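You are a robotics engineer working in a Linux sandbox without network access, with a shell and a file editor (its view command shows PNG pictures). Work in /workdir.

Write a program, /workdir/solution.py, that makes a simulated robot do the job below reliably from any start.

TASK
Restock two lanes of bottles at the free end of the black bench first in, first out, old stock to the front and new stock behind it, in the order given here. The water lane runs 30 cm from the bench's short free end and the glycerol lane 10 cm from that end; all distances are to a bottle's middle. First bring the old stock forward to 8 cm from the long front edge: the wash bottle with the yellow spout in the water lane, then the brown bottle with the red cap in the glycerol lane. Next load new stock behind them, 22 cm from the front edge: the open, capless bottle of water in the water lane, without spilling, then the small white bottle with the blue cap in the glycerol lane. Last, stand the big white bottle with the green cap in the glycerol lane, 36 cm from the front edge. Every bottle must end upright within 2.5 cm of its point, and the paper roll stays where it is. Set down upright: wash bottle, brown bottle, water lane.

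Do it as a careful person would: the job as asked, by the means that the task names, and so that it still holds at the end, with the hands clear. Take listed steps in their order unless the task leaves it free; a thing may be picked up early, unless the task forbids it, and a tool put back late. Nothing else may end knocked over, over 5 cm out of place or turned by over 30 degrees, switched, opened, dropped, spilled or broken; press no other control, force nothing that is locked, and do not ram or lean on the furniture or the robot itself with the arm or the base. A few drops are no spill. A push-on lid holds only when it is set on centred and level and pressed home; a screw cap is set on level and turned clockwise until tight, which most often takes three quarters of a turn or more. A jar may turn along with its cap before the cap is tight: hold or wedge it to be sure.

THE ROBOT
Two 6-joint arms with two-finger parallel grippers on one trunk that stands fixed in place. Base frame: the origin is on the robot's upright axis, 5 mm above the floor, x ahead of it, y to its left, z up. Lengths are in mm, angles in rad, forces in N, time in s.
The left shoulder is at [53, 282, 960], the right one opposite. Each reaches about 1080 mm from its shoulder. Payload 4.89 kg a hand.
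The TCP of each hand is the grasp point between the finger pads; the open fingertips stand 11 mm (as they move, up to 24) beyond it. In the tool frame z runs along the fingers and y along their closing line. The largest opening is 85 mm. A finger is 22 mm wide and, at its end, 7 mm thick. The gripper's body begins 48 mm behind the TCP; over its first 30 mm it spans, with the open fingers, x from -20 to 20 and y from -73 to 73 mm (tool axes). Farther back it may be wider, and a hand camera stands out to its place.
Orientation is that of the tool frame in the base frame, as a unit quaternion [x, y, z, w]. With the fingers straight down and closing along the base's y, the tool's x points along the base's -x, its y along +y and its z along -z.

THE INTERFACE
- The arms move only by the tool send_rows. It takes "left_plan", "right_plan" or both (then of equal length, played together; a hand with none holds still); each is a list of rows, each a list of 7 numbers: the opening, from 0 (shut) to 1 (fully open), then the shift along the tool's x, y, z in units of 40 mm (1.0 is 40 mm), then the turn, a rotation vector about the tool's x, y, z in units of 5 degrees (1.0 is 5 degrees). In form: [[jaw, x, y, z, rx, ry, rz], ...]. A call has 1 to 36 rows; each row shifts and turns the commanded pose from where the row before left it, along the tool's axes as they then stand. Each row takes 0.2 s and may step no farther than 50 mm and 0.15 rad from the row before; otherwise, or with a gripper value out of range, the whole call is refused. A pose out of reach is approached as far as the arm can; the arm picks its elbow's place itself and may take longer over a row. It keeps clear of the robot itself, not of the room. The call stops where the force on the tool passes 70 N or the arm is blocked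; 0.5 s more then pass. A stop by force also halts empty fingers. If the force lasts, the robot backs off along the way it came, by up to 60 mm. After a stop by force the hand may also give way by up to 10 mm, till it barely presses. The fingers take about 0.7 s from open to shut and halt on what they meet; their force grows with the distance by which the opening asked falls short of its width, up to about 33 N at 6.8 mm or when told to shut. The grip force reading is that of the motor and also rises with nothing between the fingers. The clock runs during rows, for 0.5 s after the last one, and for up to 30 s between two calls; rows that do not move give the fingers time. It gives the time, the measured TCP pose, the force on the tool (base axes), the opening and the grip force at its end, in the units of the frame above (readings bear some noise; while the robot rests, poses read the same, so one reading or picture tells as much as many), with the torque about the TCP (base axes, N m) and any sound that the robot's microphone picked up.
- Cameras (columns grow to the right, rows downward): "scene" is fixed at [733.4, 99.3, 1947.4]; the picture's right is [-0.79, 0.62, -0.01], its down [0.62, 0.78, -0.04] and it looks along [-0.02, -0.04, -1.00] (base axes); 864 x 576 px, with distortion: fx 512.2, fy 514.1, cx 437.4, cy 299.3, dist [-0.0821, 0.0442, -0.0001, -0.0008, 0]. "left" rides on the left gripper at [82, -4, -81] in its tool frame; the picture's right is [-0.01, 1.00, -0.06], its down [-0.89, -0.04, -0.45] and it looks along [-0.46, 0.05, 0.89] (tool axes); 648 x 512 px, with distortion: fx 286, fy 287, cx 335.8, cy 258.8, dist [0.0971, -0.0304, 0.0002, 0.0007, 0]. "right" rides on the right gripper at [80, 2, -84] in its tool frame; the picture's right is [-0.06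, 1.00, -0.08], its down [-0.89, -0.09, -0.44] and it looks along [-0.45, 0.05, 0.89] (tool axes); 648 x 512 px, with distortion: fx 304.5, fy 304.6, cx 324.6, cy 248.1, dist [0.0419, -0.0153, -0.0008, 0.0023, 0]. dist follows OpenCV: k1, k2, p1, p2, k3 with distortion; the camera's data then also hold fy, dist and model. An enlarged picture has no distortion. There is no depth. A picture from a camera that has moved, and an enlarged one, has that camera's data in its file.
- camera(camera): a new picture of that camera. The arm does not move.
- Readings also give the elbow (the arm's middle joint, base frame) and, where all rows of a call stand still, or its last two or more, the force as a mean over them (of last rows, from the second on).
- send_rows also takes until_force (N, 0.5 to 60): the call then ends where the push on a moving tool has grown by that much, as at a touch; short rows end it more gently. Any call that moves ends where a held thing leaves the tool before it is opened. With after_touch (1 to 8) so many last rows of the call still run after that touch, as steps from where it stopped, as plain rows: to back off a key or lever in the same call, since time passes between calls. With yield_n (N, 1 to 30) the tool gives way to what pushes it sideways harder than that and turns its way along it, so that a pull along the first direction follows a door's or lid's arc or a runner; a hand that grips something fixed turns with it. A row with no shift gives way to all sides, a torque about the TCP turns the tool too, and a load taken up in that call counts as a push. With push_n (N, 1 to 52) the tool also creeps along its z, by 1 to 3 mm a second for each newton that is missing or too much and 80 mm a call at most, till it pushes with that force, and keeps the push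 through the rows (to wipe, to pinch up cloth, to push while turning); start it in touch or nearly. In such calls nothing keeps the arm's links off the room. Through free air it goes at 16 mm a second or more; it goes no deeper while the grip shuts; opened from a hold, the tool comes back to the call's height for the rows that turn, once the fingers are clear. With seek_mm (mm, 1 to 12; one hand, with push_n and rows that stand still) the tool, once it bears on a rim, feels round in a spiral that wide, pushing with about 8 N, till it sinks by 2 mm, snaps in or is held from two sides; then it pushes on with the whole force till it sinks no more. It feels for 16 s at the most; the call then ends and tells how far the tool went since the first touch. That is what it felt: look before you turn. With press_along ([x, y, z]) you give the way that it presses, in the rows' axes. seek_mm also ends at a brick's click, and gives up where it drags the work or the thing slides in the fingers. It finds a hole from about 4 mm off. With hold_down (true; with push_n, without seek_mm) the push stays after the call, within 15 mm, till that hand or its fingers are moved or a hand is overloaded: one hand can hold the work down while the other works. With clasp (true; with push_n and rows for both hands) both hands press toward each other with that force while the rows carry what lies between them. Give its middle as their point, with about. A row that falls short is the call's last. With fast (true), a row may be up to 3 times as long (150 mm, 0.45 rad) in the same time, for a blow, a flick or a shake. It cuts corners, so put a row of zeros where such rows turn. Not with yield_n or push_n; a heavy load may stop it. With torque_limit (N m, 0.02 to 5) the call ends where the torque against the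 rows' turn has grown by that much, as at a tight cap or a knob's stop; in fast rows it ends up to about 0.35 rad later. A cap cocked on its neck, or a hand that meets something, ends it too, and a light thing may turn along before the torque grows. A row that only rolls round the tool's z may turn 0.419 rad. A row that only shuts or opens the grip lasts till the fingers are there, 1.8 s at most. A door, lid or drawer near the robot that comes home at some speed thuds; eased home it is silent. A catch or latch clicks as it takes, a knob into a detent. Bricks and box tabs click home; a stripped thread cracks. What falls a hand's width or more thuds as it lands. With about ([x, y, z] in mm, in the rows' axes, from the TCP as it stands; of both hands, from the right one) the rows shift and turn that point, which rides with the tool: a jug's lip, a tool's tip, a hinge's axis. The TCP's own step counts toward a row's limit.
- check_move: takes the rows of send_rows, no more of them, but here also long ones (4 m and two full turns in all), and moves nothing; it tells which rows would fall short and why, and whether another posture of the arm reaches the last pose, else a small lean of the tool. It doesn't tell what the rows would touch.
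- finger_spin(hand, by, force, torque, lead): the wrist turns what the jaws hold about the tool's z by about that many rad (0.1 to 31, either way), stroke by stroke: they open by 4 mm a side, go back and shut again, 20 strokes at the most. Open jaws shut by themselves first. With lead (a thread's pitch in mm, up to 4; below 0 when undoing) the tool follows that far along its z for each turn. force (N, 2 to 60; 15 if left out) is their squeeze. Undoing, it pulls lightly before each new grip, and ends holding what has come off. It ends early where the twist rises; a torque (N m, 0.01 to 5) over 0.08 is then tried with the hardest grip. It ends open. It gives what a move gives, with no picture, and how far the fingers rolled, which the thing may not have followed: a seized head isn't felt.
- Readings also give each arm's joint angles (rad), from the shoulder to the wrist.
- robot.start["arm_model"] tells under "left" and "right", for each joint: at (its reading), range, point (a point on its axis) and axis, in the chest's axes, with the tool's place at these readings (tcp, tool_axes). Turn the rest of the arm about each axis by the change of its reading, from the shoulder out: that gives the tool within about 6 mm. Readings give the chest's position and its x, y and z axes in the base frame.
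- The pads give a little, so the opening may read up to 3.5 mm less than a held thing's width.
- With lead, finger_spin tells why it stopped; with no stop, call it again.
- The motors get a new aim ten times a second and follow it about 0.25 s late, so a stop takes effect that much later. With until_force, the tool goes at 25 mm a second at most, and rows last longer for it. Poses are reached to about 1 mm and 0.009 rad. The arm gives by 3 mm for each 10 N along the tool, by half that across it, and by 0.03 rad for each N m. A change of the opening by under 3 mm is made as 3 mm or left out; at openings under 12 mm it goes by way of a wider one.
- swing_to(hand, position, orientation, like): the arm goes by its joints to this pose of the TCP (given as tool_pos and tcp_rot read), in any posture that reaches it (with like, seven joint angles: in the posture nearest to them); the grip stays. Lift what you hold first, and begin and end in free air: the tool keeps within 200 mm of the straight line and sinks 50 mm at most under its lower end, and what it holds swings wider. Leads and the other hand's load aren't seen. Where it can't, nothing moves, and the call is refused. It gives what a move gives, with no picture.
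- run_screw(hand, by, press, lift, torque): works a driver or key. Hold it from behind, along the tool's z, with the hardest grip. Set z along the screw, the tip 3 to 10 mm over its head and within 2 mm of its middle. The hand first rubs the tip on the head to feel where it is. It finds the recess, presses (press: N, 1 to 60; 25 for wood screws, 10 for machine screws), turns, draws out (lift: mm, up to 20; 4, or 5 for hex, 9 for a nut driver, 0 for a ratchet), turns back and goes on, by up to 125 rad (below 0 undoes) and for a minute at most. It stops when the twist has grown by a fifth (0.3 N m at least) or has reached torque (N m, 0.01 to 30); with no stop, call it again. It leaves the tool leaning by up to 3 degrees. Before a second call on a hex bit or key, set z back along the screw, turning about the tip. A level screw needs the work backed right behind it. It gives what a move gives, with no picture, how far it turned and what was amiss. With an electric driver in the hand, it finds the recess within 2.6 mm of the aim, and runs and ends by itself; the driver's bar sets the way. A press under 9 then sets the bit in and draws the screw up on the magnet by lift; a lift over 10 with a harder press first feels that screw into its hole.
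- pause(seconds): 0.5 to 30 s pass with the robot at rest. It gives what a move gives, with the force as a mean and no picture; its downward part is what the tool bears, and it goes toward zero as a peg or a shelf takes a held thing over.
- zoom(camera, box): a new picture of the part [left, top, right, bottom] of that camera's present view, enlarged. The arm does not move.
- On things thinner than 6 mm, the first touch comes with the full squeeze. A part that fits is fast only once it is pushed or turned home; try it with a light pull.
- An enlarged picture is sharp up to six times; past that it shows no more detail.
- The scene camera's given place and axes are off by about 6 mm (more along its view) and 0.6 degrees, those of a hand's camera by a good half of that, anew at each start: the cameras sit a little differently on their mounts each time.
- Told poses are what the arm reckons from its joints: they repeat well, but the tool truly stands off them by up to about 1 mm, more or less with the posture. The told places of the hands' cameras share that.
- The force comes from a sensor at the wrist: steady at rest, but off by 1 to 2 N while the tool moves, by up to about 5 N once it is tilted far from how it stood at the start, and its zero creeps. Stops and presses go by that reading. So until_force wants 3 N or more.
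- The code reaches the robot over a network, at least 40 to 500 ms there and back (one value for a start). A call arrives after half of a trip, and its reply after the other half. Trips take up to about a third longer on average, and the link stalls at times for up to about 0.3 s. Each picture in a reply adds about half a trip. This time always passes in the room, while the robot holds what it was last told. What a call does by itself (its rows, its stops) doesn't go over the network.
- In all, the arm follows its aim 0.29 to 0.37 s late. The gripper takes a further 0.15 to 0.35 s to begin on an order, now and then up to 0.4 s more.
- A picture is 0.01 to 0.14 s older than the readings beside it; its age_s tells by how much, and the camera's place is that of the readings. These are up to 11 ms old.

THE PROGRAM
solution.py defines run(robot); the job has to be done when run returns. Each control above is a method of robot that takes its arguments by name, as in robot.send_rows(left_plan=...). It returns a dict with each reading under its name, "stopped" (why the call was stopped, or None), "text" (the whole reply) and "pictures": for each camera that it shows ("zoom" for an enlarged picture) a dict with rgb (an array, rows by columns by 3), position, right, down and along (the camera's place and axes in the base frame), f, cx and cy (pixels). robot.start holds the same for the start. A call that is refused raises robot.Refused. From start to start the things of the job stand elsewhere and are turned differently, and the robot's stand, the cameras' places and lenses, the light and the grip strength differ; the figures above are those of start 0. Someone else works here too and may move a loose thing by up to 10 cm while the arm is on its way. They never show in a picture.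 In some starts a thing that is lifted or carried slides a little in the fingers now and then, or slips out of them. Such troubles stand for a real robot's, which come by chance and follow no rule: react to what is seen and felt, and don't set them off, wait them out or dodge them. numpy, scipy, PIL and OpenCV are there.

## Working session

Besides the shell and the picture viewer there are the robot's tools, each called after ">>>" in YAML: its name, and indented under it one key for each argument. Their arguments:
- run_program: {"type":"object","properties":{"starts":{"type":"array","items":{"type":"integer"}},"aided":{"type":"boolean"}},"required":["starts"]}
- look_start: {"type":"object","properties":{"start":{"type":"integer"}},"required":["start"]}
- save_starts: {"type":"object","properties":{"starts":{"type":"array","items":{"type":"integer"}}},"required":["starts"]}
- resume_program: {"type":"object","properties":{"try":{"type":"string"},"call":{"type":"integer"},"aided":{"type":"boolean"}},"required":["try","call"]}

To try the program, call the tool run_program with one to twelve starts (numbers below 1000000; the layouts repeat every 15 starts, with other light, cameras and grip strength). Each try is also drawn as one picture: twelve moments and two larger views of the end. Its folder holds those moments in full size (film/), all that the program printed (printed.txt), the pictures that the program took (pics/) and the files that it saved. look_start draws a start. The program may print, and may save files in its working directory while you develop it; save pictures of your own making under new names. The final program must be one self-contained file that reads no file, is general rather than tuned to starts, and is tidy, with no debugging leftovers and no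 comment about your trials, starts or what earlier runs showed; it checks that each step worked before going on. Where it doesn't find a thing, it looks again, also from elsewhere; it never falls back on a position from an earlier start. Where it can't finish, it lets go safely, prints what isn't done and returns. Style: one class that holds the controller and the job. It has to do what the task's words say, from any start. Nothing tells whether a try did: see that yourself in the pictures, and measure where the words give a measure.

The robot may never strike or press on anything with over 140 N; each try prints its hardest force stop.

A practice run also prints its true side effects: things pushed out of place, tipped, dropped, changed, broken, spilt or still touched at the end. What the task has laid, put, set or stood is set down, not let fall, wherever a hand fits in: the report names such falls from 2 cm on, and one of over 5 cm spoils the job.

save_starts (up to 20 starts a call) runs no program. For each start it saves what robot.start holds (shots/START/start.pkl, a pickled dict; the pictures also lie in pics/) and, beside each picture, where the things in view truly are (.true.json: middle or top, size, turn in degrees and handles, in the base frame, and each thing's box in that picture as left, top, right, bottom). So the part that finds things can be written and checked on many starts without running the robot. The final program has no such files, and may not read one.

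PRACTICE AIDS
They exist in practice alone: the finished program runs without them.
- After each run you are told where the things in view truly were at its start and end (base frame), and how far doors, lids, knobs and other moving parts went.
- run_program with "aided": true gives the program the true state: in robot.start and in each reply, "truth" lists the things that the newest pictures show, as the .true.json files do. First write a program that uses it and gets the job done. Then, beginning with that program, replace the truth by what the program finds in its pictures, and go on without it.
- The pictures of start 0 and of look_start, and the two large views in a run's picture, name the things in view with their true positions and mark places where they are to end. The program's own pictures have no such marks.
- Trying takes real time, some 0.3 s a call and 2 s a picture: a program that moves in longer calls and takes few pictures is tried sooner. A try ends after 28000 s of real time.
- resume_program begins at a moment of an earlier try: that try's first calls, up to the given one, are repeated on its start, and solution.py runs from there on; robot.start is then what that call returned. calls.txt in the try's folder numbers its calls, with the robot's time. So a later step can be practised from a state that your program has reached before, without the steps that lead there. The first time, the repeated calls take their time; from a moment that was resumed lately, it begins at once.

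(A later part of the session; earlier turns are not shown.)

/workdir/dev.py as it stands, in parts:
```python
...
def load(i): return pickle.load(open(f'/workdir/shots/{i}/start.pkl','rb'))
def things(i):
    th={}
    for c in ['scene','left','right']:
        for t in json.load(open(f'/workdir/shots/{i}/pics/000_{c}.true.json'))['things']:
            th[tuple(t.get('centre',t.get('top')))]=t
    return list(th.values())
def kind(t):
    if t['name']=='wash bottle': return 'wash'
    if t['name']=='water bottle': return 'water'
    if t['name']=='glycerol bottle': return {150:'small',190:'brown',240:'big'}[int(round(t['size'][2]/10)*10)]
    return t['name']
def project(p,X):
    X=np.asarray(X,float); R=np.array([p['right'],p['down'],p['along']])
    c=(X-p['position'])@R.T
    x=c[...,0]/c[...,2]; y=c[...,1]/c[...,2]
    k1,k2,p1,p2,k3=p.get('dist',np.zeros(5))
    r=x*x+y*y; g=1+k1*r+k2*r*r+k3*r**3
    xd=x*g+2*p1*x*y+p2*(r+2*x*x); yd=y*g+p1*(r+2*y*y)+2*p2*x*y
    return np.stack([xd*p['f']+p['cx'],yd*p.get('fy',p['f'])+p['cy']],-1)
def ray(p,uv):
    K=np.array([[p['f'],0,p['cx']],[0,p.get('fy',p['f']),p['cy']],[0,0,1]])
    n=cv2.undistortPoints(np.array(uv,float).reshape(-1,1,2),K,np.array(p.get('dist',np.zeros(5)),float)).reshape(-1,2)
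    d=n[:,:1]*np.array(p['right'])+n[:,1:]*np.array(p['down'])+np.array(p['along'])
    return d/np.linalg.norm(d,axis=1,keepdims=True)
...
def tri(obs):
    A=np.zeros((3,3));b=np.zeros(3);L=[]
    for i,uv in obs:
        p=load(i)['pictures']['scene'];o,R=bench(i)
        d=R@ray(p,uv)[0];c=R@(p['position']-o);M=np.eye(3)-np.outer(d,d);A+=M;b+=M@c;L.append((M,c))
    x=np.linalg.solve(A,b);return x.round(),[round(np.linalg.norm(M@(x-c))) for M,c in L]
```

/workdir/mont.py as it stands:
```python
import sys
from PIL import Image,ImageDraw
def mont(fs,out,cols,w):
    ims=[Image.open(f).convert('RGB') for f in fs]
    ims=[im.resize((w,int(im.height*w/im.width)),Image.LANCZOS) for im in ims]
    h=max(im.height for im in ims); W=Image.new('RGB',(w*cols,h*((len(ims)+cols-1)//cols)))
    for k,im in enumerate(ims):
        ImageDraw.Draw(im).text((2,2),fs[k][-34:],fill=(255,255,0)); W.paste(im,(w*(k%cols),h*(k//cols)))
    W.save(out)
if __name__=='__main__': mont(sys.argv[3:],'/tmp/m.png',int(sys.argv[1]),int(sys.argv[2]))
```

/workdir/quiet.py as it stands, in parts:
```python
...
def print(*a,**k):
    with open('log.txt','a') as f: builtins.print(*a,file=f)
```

```bash
cd /workdir && D=$(ls -d runs/*_start0 | tail -1); sed -E 's/ q \[[^]]*\]//; s/ \[\]$//' $D/log.txt | grep -A12 "====" | grep -v -E "^(left|right)_|^clock" | cut -c1-200 | awk '/====/{n=0} {n++} n==1||(n>3&&n!=6&&n!=9)'; python3 mont.py 5 390 $(ls $D/pics/*zoom.png) $(ls $D/pics/*.png | grep -v -E "000_|scene|zoom")
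```

```text
==== brown 132.81882406519225 left [ 6.68717210e+02 -1.79272441e+02  1.06452628e+03 -4.36332313e-01
t9.9 left [ 613.  -153.5 1100. ] err [-0.8  0.2  0.5] 0.004 F [1.5, 0.8, -0.9] T [-0.13, 0.04, -0.19] gap 85.1 0.0 None
t12.2 left [ 668.  -179.6 1065.3] err [-0.7 -0.3  0.8] 0.004 F [0.5, 0.7, -1.5] T [-0.15, -0.07, -0.12] gap 85.1 0.1 None
t15.8 left [ 668.3 -179.2 1079.2] err [-0.4  0.1 -0.3] 0.004 F [0.6, 0.5, -9.8] T [-0.1, 0.0, -0.13] gap 35.6 32.4 None
t17.6 left [ 668.4 -179.2 1079.4]  F [0.8, 0.5, -10.2] T [-0.1, -0.03, -0.13] gap 35.6 32.2 None
t19.6 left [ 668.4 -179.2 1079.5]  F [0.6, 0.6, -9.9] T [-0.11, 0.0, -0.14] gap 35.6 33.0 None
t20.9 left [ 668.4 -179.2 1079.5]  F [0.8, 0.3, -9.9] T [-0.08, 0.01, -0.12] gap 35.6 32.7 None
t23.3 left [ 668.2 -179.4 1065. ] err [-0.5 -0.1  6.5] 0.002 F [1.2, 0.3, -6.6] T [-0.16, -0.01, -0.15] gap 35.6 33.1 stopped in row 7 (left hand): the force on the tool changed by as much as was aske
--
==== small 74.71564510917457 left [7.82287996e+02 9.00000000e+00 1.02562935e+03 0.00000000e+00
t39.5 left [ 725.4   10.  1066.3] err [0.5 1.  0.5] 0.004 F [1.6, 0.6, -0.8] T [-0.09, 0.05, -0.09] gap 85.1 0.1 None
t41.8 left [ 782.6   10.  1025.3] err [ 0.3  1.  -0.3] 0.003 F [0.7, 0.6, -1.1] T [-0.09, -0.08, -0.08] gap 85.1 0.1 None
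t45.4 left [ 782.6    9.5 1040.1] err [ 0.3  0.5 -0.5] 0.003 F [0.9, 1.0, -6.6] T [-0.1, -0.09, -0.13] gap 35.2 32.6 None
t47.1 left [ 782.6    9.4 1040.2]  F [0.8, 1.0, -6.5] T [-0.09, -0.09, -0.14] gap 35.2 32.8 None
t49.2 left [ 782.6    9.5 1040.2]  F [0.9, 0.9, -6.6] T [-0.09, -0.08, -0.13] gap 35.2 32.5 None
t50.5 left [ 782.6    9.4 1040.2]  F [0.9, 1.1, -6.5] T [-0.1, -0.09, -0.15] gap 35.2 32.5 None
t52.9 left [ 782.2    9.5 1025.6] err [-0.1  0.5  6. ] 0.000 F [1.7, 0.6, -3.6] T [-0.07, -0.02, -0.1] gap 35.2 33.1 stopped in row 7 (left hand): the force on the tool changed by as much as was asked
--
==== water 133.35820760010074 left [7.38447441e+02 3.27000000e+02 1.05452628e+03 0.00000000e+00
t67.9 left [ 678.   327.1 1089.5] err [ 0.2  0.1 -0. ] 0.007 F [1.1, 1.1, -0.9] T [-0.11, -0.06, -0.14] gap 85.1 0.0 None
t70.2 left [ 738.7  326.5 1054.2] err [ 0.3 -0.5 -0.3] 0.006 F [0.9, 1.0, -1.4] T [-0.11, -0.11, -0.13] gap 85.1 0.1 None
t73.8 left [ 738.7  326.3 1069. ] err [ 0.3 -0.7 -0.5] 0.007 F [1.3, 1.3, -6.8] T [-0.11, -0.05, -0.18] gap 47.1 32.2 None
t75.7 left [ 738.7  326.3 1069. ]  F [1.4, 0.9, -6.5] T [-0.09, -0.01, -0.14] gap 47.1 32.3 None
t77.8 left [ 738.7  326.3 1069. ]  F [1.4, 1.1, -6.7] T [-0.1, -0.02, -0.17] gap 47.1 32.5 None
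t79.1 left [ 738.7  326.3 1069. ]  F [1.4, 1.1, -6.8] T [-0.1, -0.04, -0.16] gap 47.1 32.1 None
t81.5 left [ 738.6  327.4 1054. ] err [0.2 0.4 5.5] 0.006 F [1.2, 1.4, -4.6] T [-0.09, -0.12, -0.15] gap 47.1 32.3 stopped in row 7 (left hand): the force on the tool changed by as much as was asked; 
--
==== big 47.88658277011791 left [9.06385319e+02 9.50502932e+01 1.11562935e+03 4.36332313e-01
t98.1 left [ 854.3   70.  1156.8] err [-0.1 -0.8  1. ] 0.000 F [1.6, 1.6, -0.7] T [-0.11, 0.01, -0.11] gap 85.1 0.2 None
t100.4 left [ 906.5   94.5 1116.6] err [ 0.1 -0.6  1. ] 0.000 F [1.0, 1.0, -1.0] T [-0.05, -0.07, -0.08] gap 85.1 0.0 None
t104.1 left [ 906.4   94.1 1130.7] err [ 0.  -1.   0.1] 0.007 F [1.3, 1.4, -15.0] T [-0.17, 0.11, -0.11] gap 35.2 32.8 None
t105.9 left [ 906.6   94.4 1130.9]  F [1.5, 1.0, -15.2] T [-0.12, 0.09, -0.06] gap 35.2 32.8 None
t107.9 left [ 906.6   94.4 1130.9]  F [1.5, 1.0, -15.2] T [-0.11, 0.09, -0.05] gap 35.2 33.2 None
t109.2 left [ 906.6   94.4 1130.9]  F [1.5, 1.3, -15.2] T [-0.13, 0.09, -0.08] gap 35.2 33.1 None
t111.6 left [ 905.7   93.4 1116.5] err [-0.7 -1.7  6.9] 0.000 F [1.8, 1.6, -10.0] T [-0.1, 0.0, -0.03] gap 35.2 33.1 stopped in row 7 (left hand): the force on the tool changed by as much as was asked
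--
==== wash 17.606884707075977 left [ 9.22493449e+02  2.33076130e+02  1.03797757e+03 -2.61799388e-01
t127.5 left [ 894.2  241.2 1101.4] err [ 0.3  0.5 -0. ] 0.003 F [0.4, 0.9, -0.9] T [-0.14, 0.03, -0.06] gap 85.1 0.0 None
t129.8 left [ 923.1  233.2 1037.3] err [ 0.6  0.1 -0.7] 0.005 F [0.7, 0.5, -0.3] T [-0.06, 0.09, -0.04] gap 85.1 0.0 None
t134.1 left [ 922.6  234.3 1052.7] err [ 0.1  1.2 -0.3] 0.005 F [0.4, 0.3, -3.1] T [-0.07, -0.02, -0.03] gap 43.9 32.5 None
t135.8 left [ 922.6  234.3 1052.6]  F [0.5, 0.6, -3.2] T [-0.1, 0.0, -0.04] gap 43.9 32.3 None
t137.9 left [ 922.6  234.3 1052.6]  F [0.1, 0.6, -3.0] T [-0.1, -0.05, -0.05] gap 43.9 32.7 None
t139.2 left [ 922.6  234.3 1052.6]  F [0.7, 0.6, -3.1] T [-0.1, 0.02, -0.05] gap 43.9 32.3 None
t141.6 left [ 922.3  233.4 1037.2] err [-0.2  0.3  5.2] 0.003 F [1.2, 0.7, 0.0] T [-0.13, 0.03, -0.03] gap 43.9 32.1 stopped in row 7 (left hand): the force on the tool changed by as much as was asked
```

View /tmp/m.png

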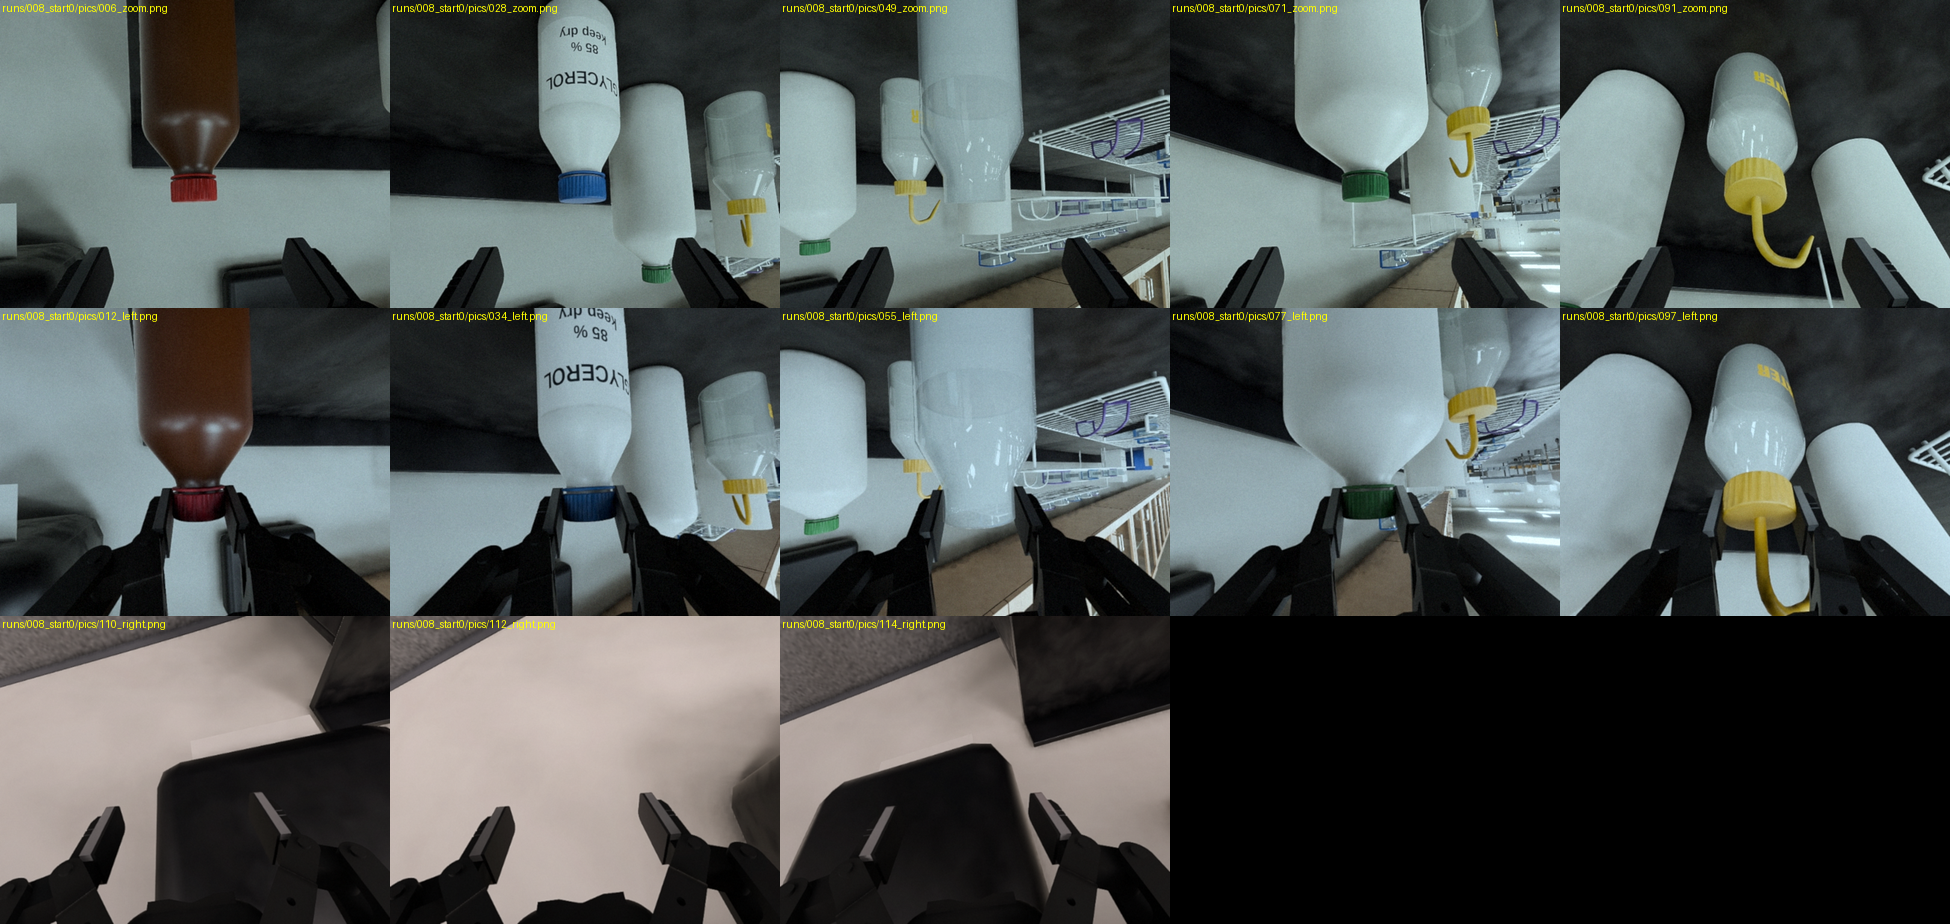

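```bash
cd /workdir && cat >> dev.py <<'E'
import glob
from PIL import Image,ImageDraw
EXTRA={0:(1071,370,875,-128),5:(1114,290,883,-131),11:(1089,68,880,-142)}
_b=bench
def bench(i):
    if i%15 in (5,11):
        x,y,z,a=EXTRA[i%15];a=np.radians(a+180); u=np.array([np.cos(a),np.sin(a),0]); v=np.array([u[1],-u[0],0])
        return np.array([x,y,z])-725*u-340*v,np.array([u,v,[0,0,1]])
    return _b(i)
def pic(f):
    p=json.load(open(f[:-4]+'.json')); p={k:(np.array(v,float) if isinstance(v,list) else v) for k,v in p.items()}
    p['rgb']=np.array(Image.open(f).convert('RGB')); p['camera']=f[:-4].split('_')[-1]; p['file']=f; return p
def pics(d,first=False): return [pic(f) for f in sorted(glob.glob(d+'/pics/*.png'),key=lambda f:int(f.split('/')[-1].split('_')[0])) if first or '/000_' not in f]
SURV={int(d.split('start')[1]):d for d in glob.glob('/workdir/runs/00[67]_*')}
def truth(i):
    T={}
    for t in things(i):
        if 'centre' in t:
            c=np.array(t['centre'][:2]);k=kind(t)
            if k=='wash': a=np.radians(t['yaw']);c=c+(t['size'][0]-t['size'][1])/2*np.array([np.cos(a),np.sin(a)])
            T[k]=np.r_[c,t['foot_top_z'][0],t['size'][1],t['size'][2]]
    return T
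E
python3 -c "
from dev import *
P=pics('runs/008_start0');Z=[p for p in P if p['camera']=='zoom'];T=truth(0)
out=[]
for p,k in list(zip(Z,['brown','small','water','big']))+[(Z[1],'wash'),(Z[2],'wash')]:
    c=T[k][:3];d=c-p['position'];d[2]=0;d/=np.linalg.norm(d);s=np.array([-d[1],d[0],0])
    a,z=np.meshgrid(np.arange(-55,55,1/3.),np.arange(250,0,-1/3.))
    uv=project(p,c+a[...,None]*s+z[...,None]*np.array([0,0,1])).astype(np.float32)
    im=cv2.remap(p['rgb'],uv[...,0],uv[...,1],1)
    for zz in range(0,250,10):
        y=(250-zz)*3;im[y-1:y,::4]=(255,0,255);cv2.putText(im,str(zz),(0,y),0,.35,(255,255,0))
    for aa in range(-50,51,10): im[::4,(aa+55)*3]=(255,0,255)
    out.append(im)
Image.fromarray(np.hstack(out)).save('/tmp/m.png')
o,R=bench(0)
def tri2(obs):
    A=np.zeros((3,3));b=np.zeros(3);L=[]
    for p,uv in obs:
        d=R@ray(p,np.array(uv)*648/390)[0];c=R@(p['position']-o);M=np.eye(3)-np.outer(d,d);A+=M;b+=M@c;L.append((M,c))
    x=np.linalg.solve(A,b);return x.round(),[round(np.linalg.norm(M@(x-c))) for M,c in L]
a,b,c=P[-3:]
print(tri2([(a,(312,99)),(c,(190,121))]),tri2([(a,(191,125)),(c,(88,153))]),tri2([(a,(159,157)),(c,(41,184))]),tri2([(a,(178,147)),(c,(63,168))]),tri2([(a,(358,110)),(c,(193,128))]))
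print(tri([(41,(639,138)),(9,(566,116)),(17,(555,93)),(54,(612,131))]),tri([(41,(612,22)),(9,(490,25)),(17,(500,30)),(54,(554,25)),(59,(686,60))]),tri([(7,(98,118)),(41,(639,138)),(16,(170,37))]),tri([(7,(190,104)),(41,(780,132)),(16,(275,54))]))
"
```

```text
(array([-145.,  550.,  189.]), [3, 3]) (array([-355.,  523.,  217.]), [7, 7]) (array([-401.,  496.,  287.]), [7, 7]) (array([-375.,  505.,  264.]), [2, 2]) (array([-131.,  507.,  259.]), [0, 0])Traceback (most recent call last):
  File "<string>", line 23, in <module>
    print(tri([(41,(639,138)),(9,(566,116)),(17,(555,93)),(54,(612,131))]),tri([(41,(612,22)),(9,(490,25)),(17,(500,30)),(54,(554,25)),(59,(686,60))]),tri([(7,(98,118)),(41,(639,138)),(16,(170,37))]),tri([(7,(190,104)),(41,(780,132)),(16,(275,54))]))
                                                                                                                                                       ~~~^^^^^^^^^^^^^^^^^^^^^^^^^^^^^^^^^^^^^^^^^^^^^
  File "/workdir/dev.py", line 40, in tri
    p=load(i)['pictures']['scene'];o,R=bench(i)
                                   ^^^
TypeError: cannot unpack non-iterable NoneType object
```

View /tmp/m.png

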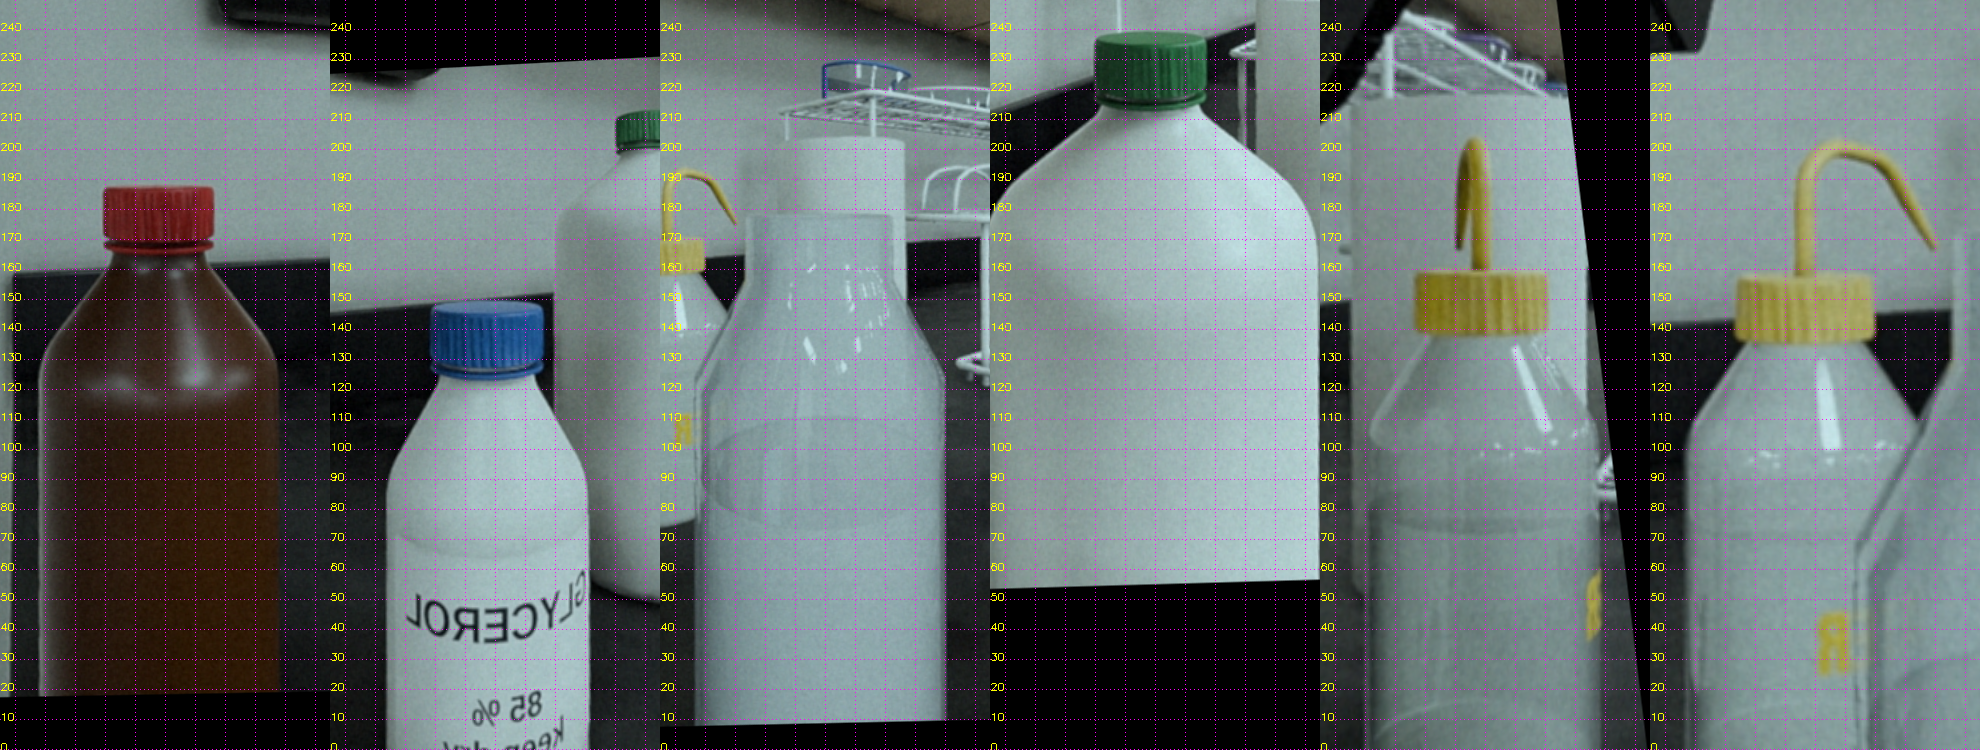

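```bash
cd /workdir && python3 -c "
from dev import *
print(tri([(41,(639,138)),(9,(566,116)),(17,(555,93)),(54,(612,131))]),tri([(41,(612,22)),(9,(490,25)),(17,(500,30)),(54,(554,25)),(59,(686,60))]))
rows=[]
for i,c in [(21,(896,-382,930)),(3,(779,196,942)),(17,(772,233,949)),(17,(936,164,944)),(9,(862,-95,960)),(13,(806,-399,935))]:
    row=[];c=np.array(c,float)
    for p in pics(SURV[i]):
        uv=project(p,c);D=(c-p['position'])@p['along'];h=130*p['f']/D
        if D>0.6*np.linalg.norm(c-p['position']) and 20<uv[0]<p['rgb'].shape[1]-20 and 10<uv[1]<(330 if p['camera']!='scene' else 560):
            row.append(np.array(Image.fromarray((255*(p['rgb']/255.)**.6).astype(np.uint8)).crop((uv[0]-h,uv[1]-h,uv[0]+h,uv[1]+h)).resize((190,190),Image.BICUBIC)))
    row=(row+[np.zeros((190,190,3),np.uint8)]*9)[:9];rows.append(np.hstack(row))
Image.fromarray(np.vstack(rows)).save('/tmp/m.png')
"
```

```text
(array([-100.,  489.,  290.]), [7, 2, 12, 9]) (array([-61., 643., 352.]), [14, 27, 56, 22, 13])
```

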